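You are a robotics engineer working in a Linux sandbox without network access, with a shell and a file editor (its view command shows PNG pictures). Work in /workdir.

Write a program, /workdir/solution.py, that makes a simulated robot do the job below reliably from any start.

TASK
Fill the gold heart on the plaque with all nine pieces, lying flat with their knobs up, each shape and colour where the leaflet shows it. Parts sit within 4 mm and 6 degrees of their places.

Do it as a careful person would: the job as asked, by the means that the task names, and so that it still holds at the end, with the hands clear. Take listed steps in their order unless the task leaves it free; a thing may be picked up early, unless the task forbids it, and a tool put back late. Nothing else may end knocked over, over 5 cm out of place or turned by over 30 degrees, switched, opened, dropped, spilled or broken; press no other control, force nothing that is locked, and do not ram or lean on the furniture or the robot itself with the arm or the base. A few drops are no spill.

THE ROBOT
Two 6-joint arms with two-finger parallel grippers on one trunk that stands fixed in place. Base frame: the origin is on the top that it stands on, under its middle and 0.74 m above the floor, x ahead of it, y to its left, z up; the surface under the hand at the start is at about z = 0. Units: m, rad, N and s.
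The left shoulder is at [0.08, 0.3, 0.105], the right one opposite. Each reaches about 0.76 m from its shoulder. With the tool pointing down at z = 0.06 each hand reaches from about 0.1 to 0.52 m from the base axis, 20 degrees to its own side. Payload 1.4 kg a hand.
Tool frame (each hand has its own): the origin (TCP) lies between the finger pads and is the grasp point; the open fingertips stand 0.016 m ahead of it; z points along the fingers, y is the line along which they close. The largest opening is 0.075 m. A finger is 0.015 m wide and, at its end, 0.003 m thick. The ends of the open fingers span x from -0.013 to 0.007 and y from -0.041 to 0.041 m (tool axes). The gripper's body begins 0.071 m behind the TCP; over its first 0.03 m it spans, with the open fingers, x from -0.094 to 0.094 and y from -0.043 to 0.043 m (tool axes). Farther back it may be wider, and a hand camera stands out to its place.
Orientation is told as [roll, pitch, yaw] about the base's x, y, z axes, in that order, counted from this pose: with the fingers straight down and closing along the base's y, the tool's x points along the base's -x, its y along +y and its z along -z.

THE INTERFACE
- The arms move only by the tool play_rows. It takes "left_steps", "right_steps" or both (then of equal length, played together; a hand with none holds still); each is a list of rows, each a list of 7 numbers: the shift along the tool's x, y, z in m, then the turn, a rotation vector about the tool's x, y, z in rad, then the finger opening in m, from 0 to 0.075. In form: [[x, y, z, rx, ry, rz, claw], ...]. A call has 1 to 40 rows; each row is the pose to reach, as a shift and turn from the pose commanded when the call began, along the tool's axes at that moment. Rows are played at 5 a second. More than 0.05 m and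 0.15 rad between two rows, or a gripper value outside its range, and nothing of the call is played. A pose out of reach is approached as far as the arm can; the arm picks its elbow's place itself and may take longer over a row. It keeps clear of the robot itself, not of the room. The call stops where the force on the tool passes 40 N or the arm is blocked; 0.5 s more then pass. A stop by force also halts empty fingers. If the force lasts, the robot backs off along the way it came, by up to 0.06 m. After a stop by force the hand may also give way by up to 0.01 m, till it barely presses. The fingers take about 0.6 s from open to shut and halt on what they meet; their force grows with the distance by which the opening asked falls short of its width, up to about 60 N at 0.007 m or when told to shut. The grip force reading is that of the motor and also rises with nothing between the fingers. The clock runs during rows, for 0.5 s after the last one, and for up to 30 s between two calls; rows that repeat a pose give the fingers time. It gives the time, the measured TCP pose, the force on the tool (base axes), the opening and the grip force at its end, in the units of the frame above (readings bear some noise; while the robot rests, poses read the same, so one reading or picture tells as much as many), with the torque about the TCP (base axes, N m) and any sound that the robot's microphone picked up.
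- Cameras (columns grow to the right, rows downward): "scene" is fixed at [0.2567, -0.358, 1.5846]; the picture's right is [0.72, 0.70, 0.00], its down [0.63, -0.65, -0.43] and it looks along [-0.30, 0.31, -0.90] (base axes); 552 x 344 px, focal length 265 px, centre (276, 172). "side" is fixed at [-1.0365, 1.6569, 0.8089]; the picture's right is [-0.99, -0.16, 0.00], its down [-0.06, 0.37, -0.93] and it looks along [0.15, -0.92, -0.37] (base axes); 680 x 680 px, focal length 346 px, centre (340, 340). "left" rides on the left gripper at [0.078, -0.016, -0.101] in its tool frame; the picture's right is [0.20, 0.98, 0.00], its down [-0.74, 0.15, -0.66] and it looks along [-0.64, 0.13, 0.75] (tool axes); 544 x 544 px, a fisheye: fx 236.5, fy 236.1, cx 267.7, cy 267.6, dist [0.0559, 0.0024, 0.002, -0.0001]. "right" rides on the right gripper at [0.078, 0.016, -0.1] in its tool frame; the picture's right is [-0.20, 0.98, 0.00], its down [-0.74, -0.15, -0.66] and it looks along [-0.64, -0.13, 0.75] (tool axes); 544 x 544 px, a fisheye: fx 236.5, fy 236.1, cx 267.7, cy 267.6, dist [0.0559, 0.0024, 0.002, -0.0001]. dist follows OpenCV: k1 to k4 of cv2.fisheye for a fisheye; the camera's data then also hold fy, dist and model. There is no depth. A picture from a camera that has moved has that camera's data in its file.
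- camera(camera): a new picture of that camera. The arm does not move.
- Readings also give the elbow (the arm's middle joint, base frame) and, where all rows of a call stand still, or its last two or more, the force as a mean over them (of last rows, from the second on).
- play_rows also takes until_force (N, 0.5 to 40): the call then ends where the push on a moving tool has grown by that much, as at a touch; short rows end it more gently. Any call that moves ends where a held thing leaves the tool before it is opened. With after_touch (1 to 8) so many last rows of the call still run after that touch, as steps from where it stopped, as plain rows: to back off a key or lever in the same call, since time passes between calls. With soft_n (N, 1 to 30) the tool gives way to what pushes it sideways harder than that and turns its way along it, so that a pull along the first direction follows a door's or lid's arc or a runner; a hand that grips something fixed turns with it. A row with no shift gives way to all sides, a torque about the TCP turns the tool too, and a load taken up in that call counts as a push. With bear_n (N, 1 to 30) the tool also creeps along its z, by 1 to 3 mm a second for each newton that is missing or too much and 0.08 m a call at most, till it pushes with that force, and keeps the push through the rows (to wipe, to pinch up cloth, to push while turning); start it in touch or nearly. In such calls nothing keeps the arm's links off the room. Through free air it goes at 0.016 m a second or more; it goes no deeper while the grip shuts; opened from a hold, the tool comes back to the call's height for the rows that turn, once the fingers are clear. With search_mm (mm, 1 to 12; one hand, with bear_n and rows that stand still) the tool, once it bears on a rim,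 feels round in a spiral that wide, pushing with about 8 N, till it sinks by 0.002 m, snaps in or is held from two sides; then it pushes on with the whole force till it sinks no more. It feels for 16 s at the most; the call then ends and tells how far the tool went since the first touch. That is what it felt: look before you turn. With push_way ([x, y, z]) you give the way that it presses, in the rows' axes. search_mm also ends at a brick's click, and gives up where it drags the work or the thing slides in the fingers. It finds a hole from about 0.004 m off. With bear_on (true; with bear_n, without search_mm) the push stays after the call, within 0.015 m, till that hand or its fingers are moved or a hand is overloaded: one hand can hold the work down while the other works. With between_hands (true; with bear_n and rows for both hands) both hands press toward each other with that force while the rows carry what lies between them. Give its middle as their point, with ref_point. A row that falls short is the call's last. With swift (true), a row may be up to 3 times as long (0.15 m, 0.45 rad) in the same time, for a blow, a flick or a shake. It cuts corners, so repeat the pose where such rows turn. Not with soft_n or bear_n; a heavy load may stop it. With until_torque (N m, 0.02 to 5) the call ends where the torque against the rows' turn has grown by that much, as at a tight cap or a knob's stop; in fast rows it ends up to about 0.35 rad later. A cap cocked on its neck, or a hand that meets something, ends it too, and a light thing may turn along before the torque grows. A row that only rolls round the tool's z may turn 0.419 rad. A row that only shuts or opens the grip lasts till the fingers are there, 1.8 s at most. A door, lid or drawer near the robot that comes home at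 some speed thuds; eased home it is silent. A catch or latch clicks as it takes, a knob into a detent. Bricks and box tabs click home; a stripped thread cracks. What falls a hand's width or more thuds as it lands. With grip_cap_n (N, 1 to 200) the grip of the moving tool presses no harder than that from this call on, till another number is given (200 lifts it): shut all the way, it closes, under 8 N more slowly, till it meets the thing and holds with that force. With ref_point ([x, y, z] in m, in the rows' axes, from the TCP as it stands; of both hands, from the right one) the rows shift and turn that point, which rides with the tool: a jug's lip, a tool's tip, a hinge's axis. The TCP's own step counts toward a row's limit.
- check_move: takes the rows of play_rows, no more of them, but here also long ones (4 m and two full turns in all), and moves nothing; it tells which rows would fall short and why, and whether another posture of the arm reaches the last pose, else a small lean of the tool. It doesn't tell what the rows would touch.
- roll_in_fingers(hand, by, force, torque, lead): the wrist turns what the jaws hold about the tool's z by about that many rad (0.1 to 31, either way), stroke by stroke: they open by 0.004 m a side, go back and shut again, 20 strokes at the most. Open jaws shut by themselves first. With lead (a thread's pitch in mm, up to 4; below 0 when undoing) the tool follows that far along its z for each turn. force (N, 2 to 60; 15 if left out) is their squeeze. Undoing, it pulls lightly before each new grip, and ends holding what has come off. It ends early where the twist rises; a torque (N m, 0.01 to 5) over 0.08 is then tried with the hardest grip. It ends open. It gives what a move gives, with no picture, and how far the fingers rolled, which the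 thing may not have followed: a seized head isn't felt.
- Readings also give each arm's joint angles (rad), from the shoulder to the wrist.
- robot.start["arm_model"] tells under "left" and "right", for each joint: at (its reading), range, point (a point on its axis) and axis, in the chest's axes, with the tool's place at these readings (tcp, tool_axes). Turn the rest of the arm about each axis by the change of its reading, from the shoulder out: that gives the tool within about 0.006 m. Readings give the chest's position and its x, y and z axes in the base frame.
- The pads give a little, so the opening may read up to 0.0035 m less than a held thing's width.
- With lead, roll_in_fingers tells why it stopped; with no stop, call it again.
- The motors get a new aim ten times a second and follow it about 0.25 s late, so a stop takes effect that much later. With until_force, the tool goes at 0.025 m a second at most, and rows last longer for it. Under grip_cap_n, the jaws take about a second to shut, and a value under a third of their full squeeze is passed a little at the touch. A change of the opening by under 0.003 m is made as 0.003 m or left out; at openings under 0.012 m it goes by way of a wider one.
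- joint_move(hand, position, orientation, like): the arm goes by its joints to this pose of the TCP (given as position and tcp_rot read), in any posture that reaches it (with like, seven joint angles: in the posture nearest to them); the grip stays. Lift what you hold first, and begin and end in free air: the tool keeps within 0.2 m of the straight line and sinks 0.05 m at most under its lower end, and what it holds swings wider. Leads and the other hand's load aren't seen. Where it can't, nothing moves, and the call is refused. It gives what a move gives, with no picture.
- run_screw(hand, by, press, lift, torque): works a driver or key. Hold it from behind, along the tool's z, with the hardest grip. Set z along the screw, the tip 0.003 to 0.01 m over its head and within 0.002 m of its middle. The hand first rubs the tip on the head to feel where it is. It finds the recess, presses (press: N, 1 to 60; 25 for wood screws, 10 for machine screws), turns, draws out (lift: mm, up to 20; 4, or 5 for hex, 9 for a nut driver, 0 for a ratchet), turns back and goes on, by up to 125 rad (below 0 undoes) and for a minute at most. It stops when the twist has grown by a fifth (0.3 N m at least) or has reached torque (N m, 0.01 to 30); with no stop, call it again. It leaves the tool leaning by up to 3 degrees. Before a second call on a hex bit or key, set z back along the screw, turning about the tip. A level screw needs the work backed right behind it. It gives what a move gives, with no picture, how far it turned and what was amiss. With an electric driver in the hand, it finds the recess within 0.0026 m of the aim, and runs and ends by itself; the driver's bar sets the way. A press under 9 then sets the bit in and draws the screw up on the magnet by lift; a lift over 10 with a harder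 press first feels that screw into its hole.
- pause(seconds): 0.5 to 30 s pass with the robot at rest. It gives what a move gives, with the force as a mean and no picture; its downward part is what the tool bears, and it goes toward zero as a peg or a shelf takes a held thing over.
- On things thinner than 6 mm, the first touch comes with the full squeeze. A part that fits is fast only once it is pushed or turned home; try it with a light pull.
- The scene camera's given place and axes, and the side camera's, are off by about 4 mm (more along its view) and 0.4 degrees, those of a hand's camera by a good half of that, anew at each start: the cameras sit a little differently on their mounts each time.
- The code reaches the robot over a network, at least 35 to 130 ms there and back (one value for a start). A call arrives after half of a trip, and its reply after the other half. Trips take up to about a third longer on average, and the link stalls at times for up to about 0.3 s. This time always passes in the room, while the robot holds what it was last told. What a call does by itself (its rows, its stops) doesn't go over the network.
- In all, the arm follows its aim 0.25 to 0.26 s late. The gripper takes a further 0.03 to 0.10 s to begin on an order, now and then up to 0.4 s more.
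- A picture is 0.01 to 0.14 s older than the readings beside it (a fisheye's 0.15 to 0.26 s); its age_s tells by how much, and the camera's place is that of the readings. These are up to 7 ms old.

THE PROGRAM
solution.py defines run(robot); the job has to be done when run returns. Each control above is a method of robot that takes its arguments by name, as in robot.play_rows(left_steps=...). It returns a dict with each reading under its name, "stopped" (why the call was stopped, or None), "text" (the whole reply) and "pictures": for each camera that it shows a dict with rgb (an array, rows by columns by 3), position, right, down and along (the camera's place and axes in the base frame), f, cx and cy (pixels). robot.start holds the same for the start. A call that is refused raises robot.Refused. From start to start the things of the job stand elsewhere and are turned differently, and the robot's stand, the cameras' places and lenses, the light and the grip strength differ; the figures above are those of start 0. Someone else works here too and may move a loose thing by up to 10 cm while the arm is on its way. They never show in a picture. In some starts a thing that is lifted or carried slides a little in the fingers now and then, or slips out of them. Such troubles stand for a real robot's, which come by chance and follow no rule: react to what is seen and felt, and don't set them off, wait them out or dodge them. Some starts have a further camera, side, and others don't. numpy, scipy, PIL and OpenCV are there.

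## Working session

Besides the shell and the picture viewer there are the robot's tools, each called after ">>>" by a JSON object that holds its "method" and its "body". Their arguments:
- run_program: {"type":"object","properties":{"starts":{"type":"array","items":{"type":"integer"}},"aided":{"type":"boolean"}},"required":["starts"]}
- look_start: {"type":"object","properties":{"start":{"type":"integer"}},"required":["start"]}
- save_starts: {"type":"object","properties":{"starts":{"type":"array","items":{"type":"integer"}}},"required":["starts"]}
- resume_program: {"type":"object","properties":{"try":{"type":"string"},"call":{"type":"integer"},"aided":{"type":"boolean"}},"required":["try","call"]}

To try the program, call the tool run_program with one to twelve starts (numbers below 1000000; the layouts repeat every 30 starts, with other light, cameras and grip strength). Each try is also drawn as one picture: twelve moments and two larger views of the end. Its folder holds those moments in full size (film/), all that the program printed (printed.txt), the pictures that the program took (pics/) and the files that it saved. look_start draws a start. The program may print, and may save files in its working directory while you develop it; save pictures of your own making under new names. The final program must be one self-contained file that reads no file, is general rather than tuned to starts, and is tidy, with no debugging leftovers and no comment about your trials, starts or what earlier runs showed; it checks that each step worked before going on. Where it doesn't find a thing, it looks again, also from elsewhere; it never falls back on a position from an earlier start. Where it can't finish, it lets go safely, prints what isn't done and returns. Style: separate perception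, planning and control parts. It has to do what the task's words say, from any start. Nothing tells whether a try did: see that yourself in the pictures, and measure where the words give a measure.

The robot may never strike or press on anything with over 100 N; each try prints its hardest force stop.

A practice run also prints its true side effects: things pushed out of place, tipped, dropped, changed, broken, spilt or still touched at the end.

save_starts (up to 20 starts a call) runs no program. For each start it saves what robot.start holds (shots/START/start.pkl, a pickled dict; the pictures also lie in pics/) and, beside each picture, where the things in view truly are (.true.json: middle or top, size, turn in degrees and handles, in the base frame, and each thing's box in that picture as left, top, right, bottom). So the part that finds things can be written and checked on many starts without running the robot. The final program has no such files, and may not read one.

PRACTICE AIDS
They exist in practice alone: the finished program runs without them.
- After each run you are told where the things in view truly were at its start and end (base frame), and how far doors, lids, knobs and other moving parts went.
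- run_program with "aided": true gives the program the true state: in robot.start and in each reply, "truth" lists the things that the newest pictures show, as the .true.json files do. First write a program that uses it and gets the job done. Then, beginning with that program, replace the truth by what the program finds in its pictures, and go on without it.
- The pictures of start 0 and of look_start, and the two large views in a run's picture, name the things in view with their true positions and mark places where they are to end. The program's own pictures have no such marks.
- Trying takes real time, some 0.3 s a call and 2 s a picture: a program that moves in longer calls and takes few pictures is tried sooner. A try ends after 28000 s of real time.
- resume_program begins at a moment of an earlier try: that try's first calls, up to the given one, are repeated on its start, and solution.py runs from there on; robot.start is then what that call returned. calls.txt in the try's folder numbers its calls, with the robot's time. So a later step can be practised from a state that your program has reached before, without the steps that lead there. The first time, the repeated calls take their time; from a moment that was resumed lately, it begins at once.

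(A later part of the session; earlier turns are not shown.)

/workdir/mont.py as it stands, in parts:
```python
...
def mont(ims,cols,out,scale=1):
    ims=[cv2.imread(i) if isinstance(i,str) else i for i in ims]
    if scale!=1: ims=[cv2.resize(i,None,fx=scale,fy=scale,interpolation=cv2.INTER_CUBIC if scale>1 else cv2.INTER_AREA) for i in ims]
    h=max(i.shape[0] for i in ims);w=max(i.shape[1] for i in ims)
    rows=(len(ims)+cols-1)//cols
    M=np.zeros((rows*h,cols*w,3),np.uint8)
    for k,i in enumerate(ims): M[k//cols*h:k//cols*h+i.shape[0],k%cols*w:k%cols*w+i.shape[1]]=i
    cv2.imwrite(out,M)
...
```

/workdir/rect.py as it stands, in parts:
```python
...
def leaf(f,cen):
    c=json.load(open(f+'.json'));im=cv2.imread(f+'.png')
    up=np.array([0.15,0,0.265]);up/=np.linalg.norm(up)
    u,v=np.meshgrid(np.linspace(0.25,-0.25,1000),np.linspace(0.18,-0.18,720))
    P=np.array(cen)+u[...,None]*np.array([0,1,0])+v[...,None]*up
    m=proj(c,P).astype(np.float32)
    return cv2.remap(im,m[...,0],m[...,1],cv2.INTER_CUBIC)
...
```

```bash
cd /workdir && cat t_per.py t_plan.py; ls runs shots | head -80; ls runs/011_start28 | head; cat runs/011_start28/printed.txt | head -150
```

```text
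import pickle,sys,time
exec(open('src/p1_geometry.py').read());exec(open('src/p2_perception.py').read())
from mont import mont
np.set_printoptions(precision=1,suppress=True,linewidth=200)
ALL=pickle.load(open('layouts.pkl','rb'))
def tool_of(r,side): return pose(Rotation.from_euler('xyz',r[side+'_tcp_rot']).as_matrix(),r[side+'_position'])@TOOL_DOWN
def cam_of(p): return pose(Rotation.from_matrix(np.array([p['right'],p['down'],p['along']]).T).as_matrix(),p['position'])
def truth_pose(piece,tr):
    t=[x for n,x in tr.items() if n.startswith(piece.name.replace(' piece',''))]
    if not t: return None,0
    t=t[0];bb=(piece.outline.max(0)+piece.outline.min(0))/2
    return planar(*t['centre'][:2],t['centre'][2]-0.012,np.radians(t['yaw']))@shift(*-bb,0),t['tilt']
def draw(v,im,thing,T,col=(0,255,0),sc=1):
    for p in v.project(apply(T,thing.edges.points)): cv2.circle(im,tuple(np.round(((p+0.5)*sc-0.5)*16).astype(int).tolist()),12,col,-1,cv2.LINE_AA,4)
if __name__=='__main__':
  ims=[]
  for k in range(30):
    st=pickle.load(open(f'shots/{k}/start.pkl','rb'));vs=[]
    for side in('left','right'):
        t0=time.time();pic=st['pictures'][side];tool=tool_of(st,side);M=inv(tool)@cam_of(pic);g=mat_colour(pic)
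        v=View(pic,g,tool,M,OPEN);d=find_fingers(v)
        if d is not None: M=shift(*-d)@M
        v=View(pic,g,tool,M,OPEN);vs.append(v)
        f=find_plaque(v,None,{});im=pic['rgb'][...,::-1].copy();im[v.hidden>0]//=2
        line_=f'{k} {side} fing {None if d is None else -d*1e3} '
        t=ALL[k]['heart plaque'];Tp=planar(*t['centre'][:2],FLOOR,np.radians(t['yaw']))
        if f: line_+=f'PL q{f.quality:.2f} s{f.seen:.2f} {untwist(inv(Tp)@f.pose)*[1e3,1e3,1e3,57,57,57]}';draw(v,im,PLAQUE,f.pose)
        else: line_+=f'PL none vis {v.shows(apply(Tp,PLAQUE.edges.points)):.2f}'
        for p in PIECES:
            fp=find_piece(v,p,None,f.pose if f else None);T,tl=truth_pose(p,ALL[k])
            if fp: draw(v,im,p,fp.pose,(255,255,255))
            if T is None: continue
            vis=v.shows(apply(T,p.edges.points));dist=norm(T[:2,3]-v.camera[:2,3])
            if fp:
                e=untwist(inv(T)@fp.pose)*[1e3,1e3,1e3,57,57,57];per=360/p.symmetry;e[5]=(np.degrees(yaw_of(fp.pose)-yaw_of(T))+per/2)%per-per/2
                if norm(e[:3])>30 or abs(e[5])>12 or abs(np.degrees(tilt_of(fp.pose))-tl)>10: line_+=f'\n    BAD {p.name} q{fp.quality:.2f} s{fp.seen:.2f} {e} tilt {tl} {np.degrees(tilt_of(fp.pose)):.0f} d{dist:.2f}'
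            elif vis>0.8 and dist<0.33: line_+=f'\n    MISS {p.name} vis {vis:.2f} d{dist:.2f} tilt {tl}'
        print(line_,f'{time.time()-t0:.1f}s');cv2.imwrite(f'v/s{k}{side[0]}.png',im)
    m=find_mat(vs);print('   mat',None if m is None else (m-ALL[k]['heart mosaic project board']['centre'][:2])*1e3)
from t_per import *
exec(open('src/p3_planning.py').read())
class A:
    def __init__(s,st,side): s.kinematics=Kinematics(st,side);s.mount=inv(tool_of(st,side))@cam_of(st['pictures'][side])
    def joints_for(s,T): return s.kinematics.joints(T)
if __name__=='__main__':
  np.set_printoptions(precision=3)
  st=pickle.load(open('shots/0/start.pkl','rb'));arms={s:A(st,s) for s in('left','right')}
  for s,a in arms.items():
    k=a.kinematics;T=tool_of(st,s);q=k.joints(T);print(q,st[s+'_joint angles'],k.low,k.high,k.links,k.hand[:3,3],np.abs(k.tool(q)-T).max())
  nb={}
  for p in PIECES:
    t0=time.time();e,pl,h=plan_entry(p,nb);print(p.name,untwist(inv(p.slot)@e)*1e3,round(pl*1e3,2),untwist(inv(p.slot)@h)*1e3,round(time.time()-t0,2),p.radius);nb[p]=h
  for k in range(30):
    sc=Scene();t=ALL[k]['heart plaque'];sc.plaque=planar(*t['centre'][:2],FLOOR,np.radians(t['yaw']));sc.mat=np.array(ALL[k]['heart mosaic project board']['centre'][:2])
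    for p in PIECES:
        T,tl=truth_pose(p,ALL[k])
        if T is not None: sc.loose[p]=T
    out=[];t0=time.time()
    for p in PIECES:
        s=''
        for n in range(4):
            if p not in sc.loose: break
            pl=plan_transfer(arms,sc,p)
            if pl is None: s+='NONE';break
            tau=np.degrees(np.arcsin(pl.grasp[2,0]))
            s+=f'{pl.side[0]}{tau:.0f}'
            if pl.spot is None:
                q=min((pose_costs(arms[pl.side],sc,p,S,pl.grasp[None],True)[0],arms[pl.side].joints_for(S@pl.grasp)[2]) for S in slot_poses(sc,p));s+=f'({pl.cost:.0f} e{q[1]:.1f})';break
            sc.loose[p]=pl.spot;s+='>'
        sc.loose.pop(p,None);sc.seated[p]=p.slot;out.append(s)
    print(k,' '.join(out),f'{time.time()-t0:.1f}s')
runs:
003_start21
004_start1
005_start24
006_start14
006_start24
006_start28
007_start24
008_start14
008_start24
009_start24
010_start24
011_start28

shots:
0
1
10
11
12
13
14
15
16
17
18
19
2
20
21
22
23
24
25
26
27
28
29
3
4
5
6
7
8
9
calls.txt
film
film.png
log.pkl
pics
printed.txt
solution.py
[25 p12 46s] teal square left spot None cost 0.09
[30 p14 89s] grasp miss [-0.2  1.8 -1.5]
[33 p15 93s]       held change [-0.1  2.1 -0.2  4.4 11.2 11.4]
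[35 p16 98s]       held change [ 0.4 -0.  -0.5 -3.7 -4.5 -3.3]
[35 p16 98s] entry [0.  1.2 0.  0.  0.  0. ] play 1.65
[37 p17 101s]       held change [-0.1 -0.   0.2 -5.  -3.  -1.9]
[37 p17 101s]   look
[38 p17 104s]    crossing [-1.3  2.6  7.4  4.   4.7  0.6] from 10.81
[39 p18 104s]       held change [ 0.1 -0.  -0.1  0.2 -0.   0.6]
[39 p18 104s]   look
[39 p18 104s]    crossing [-1.4  2.5  7.3  3.1  4.9  0. ] from 10.56
[41 p19 106s]       held change [ -0.9  -0.9   2.  -26.5  -1.9  -6.3]
[41 p19 106s] down [ -3.3   0.8   4.1 -34.   18.5  -5.9]
[43 p20 108s]       held change [ 0.7  0.7 -1.6 18.8 -0.8  3. ]
[43 p20 108s]   look
[44 p20 110s]    crossing [-0.4 -0.6  7.3  0.   0.5 -1.3] from 10.77
[45 p21 110s]       held change [ 0.1  0.1 -0.3  3.9  2.5  3.3]
[45 p21 110s]   look
[45 p21 110s]    crossing [-0.6 -0.3  7.4  4.1  3.6  1.3] from 10.87
[47 p22 113s]       held change [ -1.1  -1.1   2.6 -35.1  13.   -8.7]
[47 p22 113s] down [ -2.6  -2.1   4.7 -42.7  33.   -7. ]
[49 p23 115s]       held change [  1.2   1.2  -2.5  34.3 -17.5   8. ]
[49 p23 115s]   look
[50 p23 118s]    crossing [ 1.3  0.6  7.6  1.  -0.2  0.7] from 13.51
[51 p24 118s]       held change [ 0.   0.  -0.1  1.1  2.4  1.3]
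[51 p24 118s]   look
[51 p24 118s]    crossing [ 0.8  0.5  7.5 -0.6  3.5  2.2] from 14.2
[53 p25 120s]       held change [ -0.7  -0.8   1.6 -20.5  -0.   -6.4]
[53 p25 120s] down [ -1.   -1.1   3.7 -32.4  19.7  -3.8]
[55 p26 122s]       held change [ 0.7  0.8 -1.5 17.3 -4.1  5.5]
[55 p26 122s]   look
[56 p26 125s]    crossing [-0.5 -1.3  7.3  1.3 -1.  -2.6] from 9.68
[57 p26 127s]    crossing [-0.2  0.6  7.5  4.9  3.2 -0.4] from 13.79
[58 p27 127s]       held change [ 0.1  0.  -0.2  1.7 -0.3  0.4]
[58 p27 127s]   look
[58 p27 127s]    crossing [-0.7  1.2  7.5  3.3  2.7  2.6] from 14.29
[60 p28 130s]       held change [ -0.4  -0.3   0.9 -14.1   4.7  -3. ]
[60 p28 130s] down [ -2.3  -0.    2.9 -21.9  23.4  -0.2]
[61 p28 134s] nudged [-0.6  0.9  3.7  7.9  9.6 -0. ]
[65 p29 139s] seated {'teal square': array([-0.5,  1.2, 12.6])}
[65 p29 139s] orange long piece right spot None cost 0.05
[70 p31 150s] grasp miss [ 0.1 -0.4 -0.5]
[73 p32 154s]       held change [-0.   0.6 -0.2 -8.1 -6.6 -1.3]
[75 p33 159s]       held change [  0.2  -0.1   0.2   7.8 -13.3  -4.9]
[75 p33 159s] entry [-0.4  0.   0.   0.   0.   0. ] play 1.08
[77 p34 162s]       held change [-0.  -0.   0.1 -1.1  4.7  2.2]
[77 p34 162s]   look
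[78 p34 164s]    crossing [ 1.3 -0.5  7.2 -2.5  2.3  2.8] from 7.93
[79 p34 166s]    crossing [-0.4  0.6  7.8  3.3  1.5 -4.5] from 13.32
[80 p35 166s]       held change [ 0.  -0.  -0.  -1.1 -0.3  0.1]
[80 p35 166s]   look
[80 p35 166s]    crossing [-0.3  0.   7.6  2.1 -1.1 -2.9] from 13.42
[82 p36 169s]       held change [-0.1  0.1 -0.1  1.7  4.7  0.5]
[82 p36 169s] down [ 0.4 -0.5  2.2 -3.8 -9.4 -2.3]
[83 p36 172s] nudged [-0.4  0.1  3.7  1.9 -1.  -4.4]
[87 p37 177s] seated {'teal square': array([-2. ,  0.4,  5.2]), 'orange long piece': array([-0.7, -0.3, -5.4])}
[87 p37 177s] purple slanted piece left spot None cost 0.0
[92 p39 188s] grasp miss [-0.2 -0.1 -2.4]
[95 p40 192s]       held change [-0.2 -0.3  0.5 -0.5 -4.5  0.2]
[97 p41 197s]       held change [-0.2 -0.3  0.3  2.8  7.7  1.8]
[97 p41 197s] entry [-1.8  1.8  0.   0.   0.   0. ] play 1.17
[99 p42 200s]       held change [ 0.  -0.   0.1  0.2 -7.4  0.1]
[99 p42 200s]   look
[100 p42 202s]    crossing [-0.4 -0.1  8.   6.5  1.4 -2.2] from 11.51
[101 p43 202s]       held change [ -0.3  -0.4   0.6 -16.6  15.7  -6.1]
[101 p43 202s]   look
[101 p43 202s]    crossing [ -1.9   0.6   7.1 -14.1  19.4  -5.8] from 12.97
[102 p43 204s]    crossing [-0.5  0.6  7.8  3.3 -5.8  1. ] from 10.74
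[103 p44 204s]       held change [ 0.1  0.2 -0.3  7.7 -9.9  3.2]
[103 p44 204s]   look
[103 p44 204s]    crossing [ -0.6   0.7   8.3  13.3 -16.1   4. ] from 9.8
[105 p45 207s]       held change [ 0.  -0.2  0.7 -8.3 -6.9 -4.1]
[105 p45 207s] down [-1.6 -0.7  2.9 -9.  -9.1 -0.1]
[106 p45 210s] nudged [ 0.9 -1.2  4.7  4.5 -2.5  0.2]
[110 p46 215s] seated {'orange long piece': array([ 0.7, -1.1, -0.9]), 'purple slanted piece': array([ 1.1,  2.9, 18.9])}
[110 p46 215s] yellow triangle left spot None cost 0.66
[112 p47 218s] SETBACK the yellow triangle is not where it was
[115 p48 229s] yellow triangle right spot None cost 0.65
[117 p49 232s] SETBACK the yellow triangle is not where it was
[119 p50 236s] yellow triangle left spot None cost 0.68
[122 p51 246s] SETBACK the yellow triangle is not where it was
[125 p52 256s] yellow triangle right spot None cost 0.68
[127 p53 259s] SETBACK the yellow triangle is not where it was
[129 p54 263s] yellow triangle left spot None cost 0.68
[132 p55 273s] SETBACK the yellow triangle is not where it was
[132 p55 273s] pink quarter left spot None cost 0.22
[136 p57 285s] grasp miss [2.3 3.  1.8]
[139 p58 289s]       held change [-1.2  3.3 -0.8 20.9  8.4  5.5]
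[141 p59 295s]       held change [ -3.1  -0.9   4.6 -82.8  26.3 -43.3]
[141 p59 295s] entry [0.4 0.  0.  0.  0.  0. ] play 1.08
[143 p60 298s]       held change [ 1.6  0.5 -2.4 27.5  4.2  4.8]
[143 p60 298s]   look
[144 p60 300s]    crossing [ 0.8 -2.5  7.4 -0.1 -0.5 -8.2] from 11.57
[145 p60 302s]    crossing [ 1.  -0.1  7.5  0.4 -2.1 -4. ] from 12.74
[146 p60 304s]    crossing [ 0.3 -0.1  7.4 -1.5  0.8  1.8] from 12.17
[147 p61 304s]       held change [  0.7   0.4  -0.7  21.4 -13.5  13.9]
[147 p61 304s]   look
[147 p61 304s]    crossing [  1.5   0.3   8.2  23.3 -15.3  16.5] from 10.65
[148 p61 307s]    crossing [ 0.8  0.7  7.6  0.7 -3.6 -3. ] from 13.84
[149 p61 309s]    crossing [-1.2  0.3  7.6  2.6  3.4  0.9] from 12.81
[150 p61 311s]    crossing [-1.2 -1.3  7.4 -2.7  3.9  2.8] from 12.78
[151 p61 313s]    crossing [ 0.6  0.6  7.5  1.9 -0.3  3.8] from 11.62
[152 p61 315s]    crossing [ 0.8  1.2  7.6  2.4 -3.6  1. ] from 12.97
[153 p61 317s]    crossing [-0.4  0.8  7.6  1.8  2.7  0.9] from 13.38
[154 p62 317s]       held change [ -1.8  -0.5   2.1 -25.8  34.7  -6.6]
[154 p62 317s]   look
[154 p62 317s]    crossing [ -2.6   0.2   7.6 -28.9  41.6  -5.2] from 15.73
[155 p62 319s]    crossing [-0.8 -1.2  7.4  0.9 -3.  -1.4] from 11.0
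[156 p62 321s]    crossing [ 0.9 -0.2  7.5  1.4 -4.7  0.8] from 12.17
[157 p62 324s]    crossing [-0.2  0.2  7.6  3.7 -3.3  1. ] from 12.38
[158 p63 324s]       held change [  1.3   0.2  -1.2   5.6 -23.3  -6.5]
[158 p63 324s]   look
[158 p63 324s]    crossing [  1.2   0.7   8.   13.5 -29.5  -6.4] from 10.68
[159 p63 326s]    crossing [ 0.7  1.6  7.6  1.9 -2.3  1.3] from 12.58
[160 p64 326s]       held change [  1.1   0.6  -1.2  32.3 -32.9  22.8]
[160 p64 326s]   look
[160 p64 326s]    crossing [  2.2   2.5   8.8  39.5 -41.   26. ] from 10.27
[161 p64 328s]    crossing [-0.1  1.   7.7  5.2 -4.1  1.1] from 12.88
[162 p65 328s]       held change [ -0.5  -0.3   0.5 -17.2  18.   -9.1]
[162 p65 328s]   look
[162 p65 328s]    crossing [ -0.6   0.6   7.  -14.9  16.9  -9.8] from 14.05
[164 p66 331s]       held change [  1.3   0.6  -1.7  45.2 -25.4  27.9]
[164 p66 331s] down [ 0.1  0.4  1.5 19.4  2.4 16.7]
[165 p66 333s] nudged [ 0.1 -0.   2.1  3.3  0.  -2. ]
[169 p67 338s] seated {'purple slanted piece': array([ 1.8,  2.4, -4.5]), 'pink quarter': array([  1.9,  -1.1, -16. ])}
[169 p67 338s] red quarter right spot None cost 2.03
[174 p69 352s] grasp miss [-0.7  2.6 -1.3]
[177 p70 356s]       held change [-1.  -2.2  0.4 -7.7 -0.7  0.1]
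[179 p71 359s]       held change [-0.4  0.3 -0.3  7.5 -0.3 -3.9]
[179 p71 359s] entry [-0.2  0.2  0.   0.   0.   0. ] play 0.45
[181 p72 363s]       held change [ 0.1 -0.1  0.2  2.6 -0.1  0.6]
[181 p72 363s]   look
[182 p72 365s]    crossing [ 1.7 -3.   7.1 -8.8 -5.2 -2.2] from 8.98
[183 p72 367s]    crossing [-0.4  0.7  7.2  8.2 10.   6.5] from 4.72
[184 p72 369s]    crossing [ 0.2  1.4  7.3  6.9  2.9 -0.7] from 10.23
[185 p72 371s]    crossing [-0.4  0.3  7.3 -0.9  1.   2.7] from 13.43
[186 p72 373s]    crossing [-0.4  1.2  7.3  5.2  0.2 -7.7] from 12.67
[187 p72 375s]    crossing [ 0.7 -0.4  7.3 -3.2  2.6  1.9] from 10.95
[188 p73 375s]       held change [-0.  -0.   0.1  3.9 -1.3  3. ]
[188 p73 375s]   look
[188 p73 375s]    crossing [ 0.8 -0.4  7.2  2.   1.3  5.9] from 10.52
[189 p73 377s]    crossing [-0.7  0.   7.5 -1.6  2.2  5.4] from 15.03
[190 p73 380s]    crossing [-0.4  0.1  7.4  2.6  5.5 -5.6] from 11.09
[191 p73 382s]    crossing [ 1.4 -0.5  7.2  0.6 -5.1  0.4] from 12.54
[192 p73 384s]    crossing [-0.2  0.7  7.4  0.7  1.9  3.8] from 14.21
[193 p73 386s]    crossing [ 0.4 -0.   7.3 -1.2 -3.  -6.2] from 15.33
[194 p74 386s]       held change [ 0.1 -0.1 -0.  -6.6 -3.7  3.5]
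[194 p74 386s]   look
[194 p74 386s]    crossing [ 0.7  0.3  7.2 -8.4 -6.5 -4.6] from 15.51
[196 p75 389s]       held change [-0.3  0.2 -0.2 -2.  -2.  -0.2]
```

View /workdir/runs/011_start28/film.png

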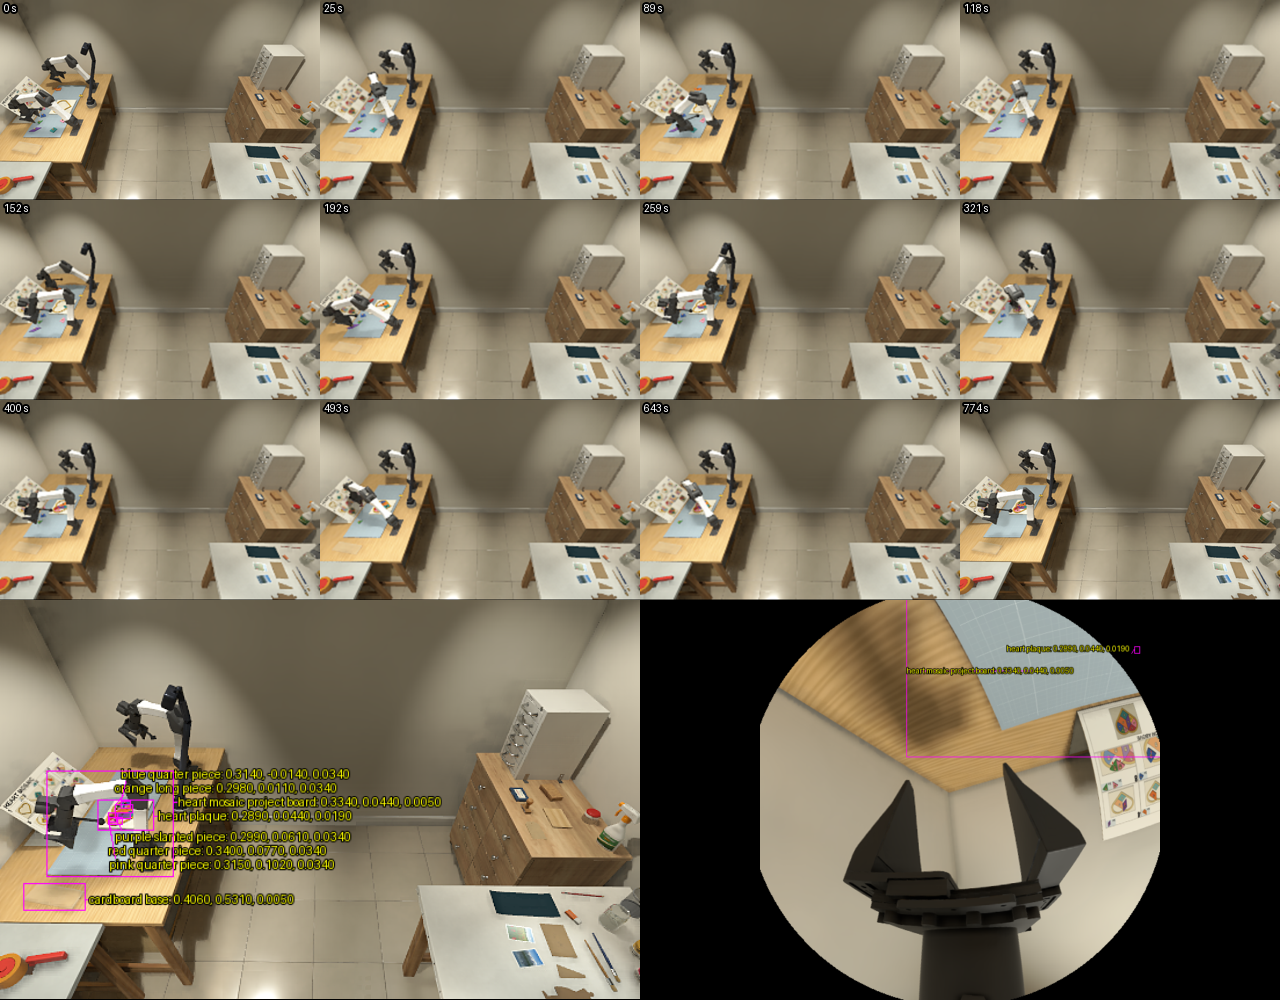

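```bash
cd /workdir && sed -n 150,400p runs/011_start28/printed.txt | grep -v 'held change\|look\|crossing'; cat mont.py
```

```text
[196 p75 389s] down [  1.1  -0.    1.5 -18.6 -18.7  -4. ]
[200 p76 394s] seated {'teal square': array([-1.2, -0.1, -3. ]), 'orange long piece': array([-0.2,  0.2, -5.8]), 'pink quarter': array([-0.2, -0.8,  1.9])}
[200 p76 394s] blue quarter left spot None cost 0.13
[205 p78 407s] grasp miss [-0.4 -2.2 -1.7]
[210 p80 414s] entry [0.  0.2 0.  0.  0.  0. ] play 0.66
[216 p83 422s] SETBACK the blue quarter is not in the fingers
[221 p84 435s] blue quarter right spot None cost 0.02
[225 p86 442s] grasp miss [ 2.9 -0.   1.2]
[227 p87 444s] grasp miss [1.5 0.2 1.7]
[232 p89 450s] entry [-1.  0.  0.  0.  0.  0.] play 1.5
[243 p94 465s] down [ -0.6   1.5   2.6  32.4  14.8 -25.1]
[244 p94 468s] nudged [-1.8 -1.1 10.9  8.4 11.5  1.8]
[248 p95 473s] seated {'teal square': array([-1.9, -0.3,  0.4]), 'orange long piece': array([-1.6, -1. , -4.2])}
[248 p95 473s] pink wedge left spot None cost 2.21
[253 p97 486s] grasp miss [ 7.4 -1.9  0.8]
[255 p98 489s] grasp miss [ 2.5  1.5 -0.2]
[258 p99 493s] SETBACK the pink wedge is not in the fingers
[262 p100 499s] pink wedge left spot None cost 2.2
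[266 p102 505s] grasp miss [ 1.7 -2.  -4.2]
[268 p103 507s] grasp miss [-3.5 -1.1 -1.8]
[270 p104 510s] grasp miss [-1.4 -0.5 -2.1]
[273 p105 514s] SETBACK the pink wedge is not in the fingers
[277 p106 519s] pink wedge left spot None cost 2.23
[281 p108 526s] grasp miss [ 1.8 -1.2 -2.8]
[283 p109 528s] grasp miss [ 1.4 -1.5 -3.7]
[285 p110 531s] grasp miss [ 0.3 -1.3 -1.4]
[290 p112 539s] SETBACK the pink wedge is not in the fingers
[294 p113 546s] pink wedge left spot None cost 0.15
[298 p115 554s] grasp miss [ 0.3 -0.9 -0.8]
[303 p117 559s] entry [1.8 0.  0.  0.  0.  0. ] play 0.43
[316 p121 580s] down [ -1.   -0.9   3.8 -16.9  35.3   7.4]
[330 p125 601s] down [-1.  -1.4  3.9 -6.3 13.8  4.7]
[341 p128 618s] down [ -0.5  -1.2   3.8 -40.1  19.1  -5.8]
[363 p133 654s] down [ -1.2  -1.5   3.4 -25.6  18.   -2.1]
[365 p133 661s] nudged [-0.9 -0.   5.1 -2.6 -0.1 -2. ]
[369 p134 666s] seated {'teal square': array([-0.7, -0.1, -2. ]), 'pink quarter': array([ 0.2, -0.4, -1.1]), 'red quarter': array([ 0.4,  1. , -5.4]), 'pink wedge': array([ 1.8,  0.4, -4.8])}
[369 p134 666s] green wedge left spot None cost 0.19
[373 p136 674s] grasp miss [-0.1 -0.5 -2.8]
[375 p137 676s] grasp miss [-2.3  1.  -2.6]
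[377 p138 679s] grasp miss [-1.4  0.5 -1.8]
[382 p140 686s] SETBACK the green wedge is not in the fingers
[387 p141 699s] green wedge left spot None cost 0.6
[390 p142 709s] SETBACK the green wedge is not where it was
[393 p143 719s] green wedge left spot None cost 0.59
[396 p144 728s] SETBACK the green wedge is not where it was
[399 p145 739s] green wedge left spot None cost 0.58
[402 p146 748s] SETBACK the green wedge is not where it was
[405 p147 758s] green wedge left spot None cost 0.6
[408 p148 768s] SETBACK the green wedge is not where it was
[409 p148 774s] zeros [array([-8.2,  0.3, -8.6, 17.5, -5.5,  6.1]), array([-8.8,  4.9, -1.7, 51.1, 33.1, 51.8])] real 469.54 cpu 73.14
import cv2,sys,numpy as np
def mont(ims,cols,out,scale=1):
    ims=[cv2.imread(i) if isinstance(i,str) else i for i in ims]
    if scale!=1: ims=[cv2.resize(i,None,fx=scale,fy=scale,interpolation=cv2.INTER_CUBIC if scale>1 else cv2.INTER_AREA) for i in ims]
    h=max(i.shape[0] for i in ims);w=max(i.shape[1] for i in ims)
    rows=(len(ims)+cols-1)//cols
    M=np.zeros((rows*h,cols*w,3),np.uint8)
    for k,i in enumerate(ims): M[k//cols*h:k//cols*h+i.shape[0],k%cols*w:k%cols*w+i.shape[1]]=i
    cv2.imwrite(out,M)
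if __name__=='__main__':
    mont(sys.argv[4:],int(sys.argv[2]),sys.argv[1],float(sys.argv[3]))
```

```bash
cd /workdir && cat rect.py | head -40; ls v | head -100; python3 -c "
import pickle
A=pickle.load(open('layouts.pkl','rb'))
for n,t in A[0].items(): print(n,t)
names=set()
for k in range(30):
    for n,t in A[k].items(): names.add((n,tuple(t.get('size',()))))
for n in sorted(names): print(n)
"
```

```text
import cv2,numpy as np,json,sys
def proj(c,P):
    R=np.array([c['right'],c['down'],c['along']]);q=(P-np.array(c['position']))@R.T
    r=np.hypot(q[...,0],q[...,1]);th=np.arctan2(r,q[...,2]);k=c['dist'];t2=th*th
    d=th*(1+t2*(k[0]+t2*(k[1]+t2*(k[2]+t2*k[3]))))/np.maximum(r,1e-9)
    return np.stack([c['f']*d*q[...,0]+c['cx'],c['fy']*d*q[...,1]+c['cy']],-1)
def leaf(f,cen):
    c=json.load(open(f+'.json'));im=cv2.imread(f+'.png')
    up=np.array([0.15,0,0.265]);up/=np.linalg.norm(up)
    u,v=np.meshgrid(np.linspace(0.25,-0.25,1000),np.linspace(0.18,-0.18,720))
    P=np.array(cen)+u[...,None]*np.array([0,1,0])+v[...,None]*up
    m=proj(c,P).astype(np.float32)
    return cv2.remap(im,m[...,0],m[...,1],cv2.INTER_CUBIC)
if __name__=='__main__':
    from mont import mont
    mont([leaf(f'runs/004_start1/pics/{k}_left',[0.655,0.116,0.133]) for k in ['004','009','011','015']],2,'v/a.png',0.8)
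a.png
b.png
s0l.png
s0r.png
s10l.png
s10r.png
s11l.png
s11r.png
s12l.png
s12r.png
s13l.png
s13r.png
s14l.png
s14r.png
s15l.png
s15r.png
s16l.png
s16r.png
s17l.png
s17r.png
s18l.png
s18r.png
s19l.png
s19r.png
s1l.png
s1r.png
s20l.png
s20r.png
s21l.png
s21r.png
s22l.png
s22r.png
s23l.png
s23r.png
s24l.png
s24r.png
s25l.png
s25r.png
s26l.png
s26r.png
s27l.png
s27r.png
s28l.png
s28r.png
s29l.png
s29r.png
s2l.png
s2r.png
s3l.png
s3r.png
s4l.png
s4r.png
s5l.png
s5r.png
s6l.png
s6r.png
s7l.png
s7r.png
s8l.png
s8r.png
s9l.png
s9r.png
heart plaque {'name': 'heart plaque', 'centre': [0.417, 0.102, 0.019], 'size': [0.21, 0.21, 0.02], 'yaw': 81.0, 'tilt': 0, 'foot_top_z': [0.009, 0.029], 'box': [-22, 1, 217, 277]}
teal square piece {'name': 'teal square piece', 'centre': [0.232, 0.359, 0.021], 'size': [0.067, 0.067, 0.024], 'yaw': 157.0, 'tilt': 0, 'foot_top_z': [0.009, 0.033], 'box': [354, -14, 468, 82]}
orange long piece {'name': 'orange long piece', 'centre': [0.49, -0.208, 0.021], 'size': [0.067, 0.101, 0.024], 'yaw': -137.0, 'tilt': 0, 'foot_top_z': [0.009, 0.033]}
purple slanted piece {'name': 'purple slanted piece', 'centre': [0.475, 0.405, 0.021], 'size': [0.033, 0.1, 0.024], 'yaw': 16.0, 'tilt': 0, 'foot_top_z': [0.009, 0.033], 'box': [304, 260, 383, 286]}
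yellow triangle piece {'name': 'yellow triangle piece', 'centre': [0.263, 0.239, 0.021], 'size': [0.033, 0.066, 0.024], 'yaw': 1.0, 'tilt': 0, 'foot_top_z': [0.009, 0.033], 'box': [183, -11, 280, 49]}
red quarter piece {'name': 'red quarter piece', 'centre': [0.425, -0.081, 0.021], 'size': [0.067, 0.047, 0.024], 'yaw': 138.0, 'tilt': 0, 'foot_top_z': [0.009, 0.033], 'box': [-16, 158, 2, 191]}
pink quarter piece {'name': 'pink quarter piece', 'centre': [0.22, 0.019, 0.021], 'size': [0.047, 0.067, 0.024], 'yaw': 7.0, 'tilt': 0, 'foot_top_z': [0.009, 0.033]}
blue quarter piece {'name': 'blue quarter piece', 'centre': [0.442, 0.276, 0.021], 'size': [0.047, 0.067, 0.024], 'yaw': -144.0, 'tilt': 0, 'foot_top_z': [0.009, 0.033], 'box': [207, 200, 269, 246]}
green wedge piece {'name': 'green wedge piece', 'centre': [0.366, 0.305, 0.021], 'size': [0.033, 0.047, 0.024], 'yaw': 15.0, 'tilt': 0, 'foot_top_z': [0.009, 0.033], 'box': [262, 136, 323, 178]}
pink wedge piece {'name': 'pink wedge piece', 'centre': [0.502, -0.072, 0.021], 'size': [0.033, 0.047, 0.024], 'yaw': 90.0, 'tilt': 0, 'foot_top_z': [0.009, 0.033], 'box': [-7, 207, 21, 244]}
heart mosaic project board {'name': 'heart mosaic project board', 'centre': [0.379, 0.094, 0.005], 'size': [0.76, 0.34, 0.009], 'yaw': -91.0, 'tilt': 0, 'foot_top_z': [0.0, 0.009], 'box': [-21, 28, 542, 296]}
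cardboard base {'name': 'cardboard base', 'centre': [0.429, 0.594, 0.005], 'size': [0.106, 0.238, 0.01], 'yaw': 97.0, 'tilt': 0, 'foot_top_z': [0.0, 0.01], 'box': [400, 171, 535, 327]}
heart mosaic leaflet {'name': 'heart mosaic leaflet', 'centre': [0.669, 0.094, 0.133], 'size': [0.42, 0.193, 0.265], 'yaw': -90.0, 'tilt': 0, 'foot_top_z': [0.0, 0.265], 'box': [-22, 246, 253, 520]}
desk caddy project board {'name': 'desk caddy project board', 'centre': [0.372, 0.094, -0.28], 'size': [0.76, 0.34, 0.025], 'yaw': -90.0, 'tilt': 0, 'foot_top_z': [-0.293, -0.268]}
('blue quarter piece', (0.047, 0.067, 0.024))
('caddy shell', (0.198, 0.101, 0.046))
('cardboard base', (0.106, 0.238, 0.01))
('desk caddy project board', (0.76, 0.34, 0.025))
('green paper tube', (0.042, 0.042, 0.08))
('green wedge piece', (0.033, 0.047, 0.024))
('heart mosaic leaflet', (0.42, 0.193, 0.265))
('heart mosaic project board', (0.76, 0.34, 0.009))
('heart plaque', (0.21, 0.21, 0.02))
('keepsake album project board', (0.76, 0.34, 0.019))
('orange long piece', (0.067, 0.101, 0.024))
('pink quarter piece', (0.047, 0.067, 0.024))
('pink wedge piece', (0.033, 0.047, 0.024))
('purple paper tube', (0.042, 0.042, 0.08))
('purple slanted piece', (0.033, 0.1, 0.024))
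('red quarter piece', (0.067, 0.047, 0.024))
('short divider', (0.092, 0.003, 0.041))
('teal square piece', (0.067, 0.067, 0.024))
('yellow triangle piece', (0.033, 0.066, 0.024))
```

```bash
cd /workdir && cat > q.py <<'E'
from rect import *
from mont import mont
import pickle,glob
A=pickle.load(open('layouts.pkl','rb'))
ims=[]
for k in range(30):
    c=A[k].get('heart mosaic leaflet')
    if not c: continue
    side='left' if c['centre'][1]>0.0 else 'right'
    im=leaf(f'shots/{k}/pics/000_{side}',c['centre'])
    ims.append(cv2.resize(im,None,fx=0.33,fy=0.33,interpolation=cv2.INTER_AREA))
print(len(ims));mont(ims,5,'v/a.png')
cv2.imwrite('v/b.png',leaf('runs/004_start1/pics/009_left',[0.655,0.116,0.133]))
E
python3 q.py
```

```text
29
```

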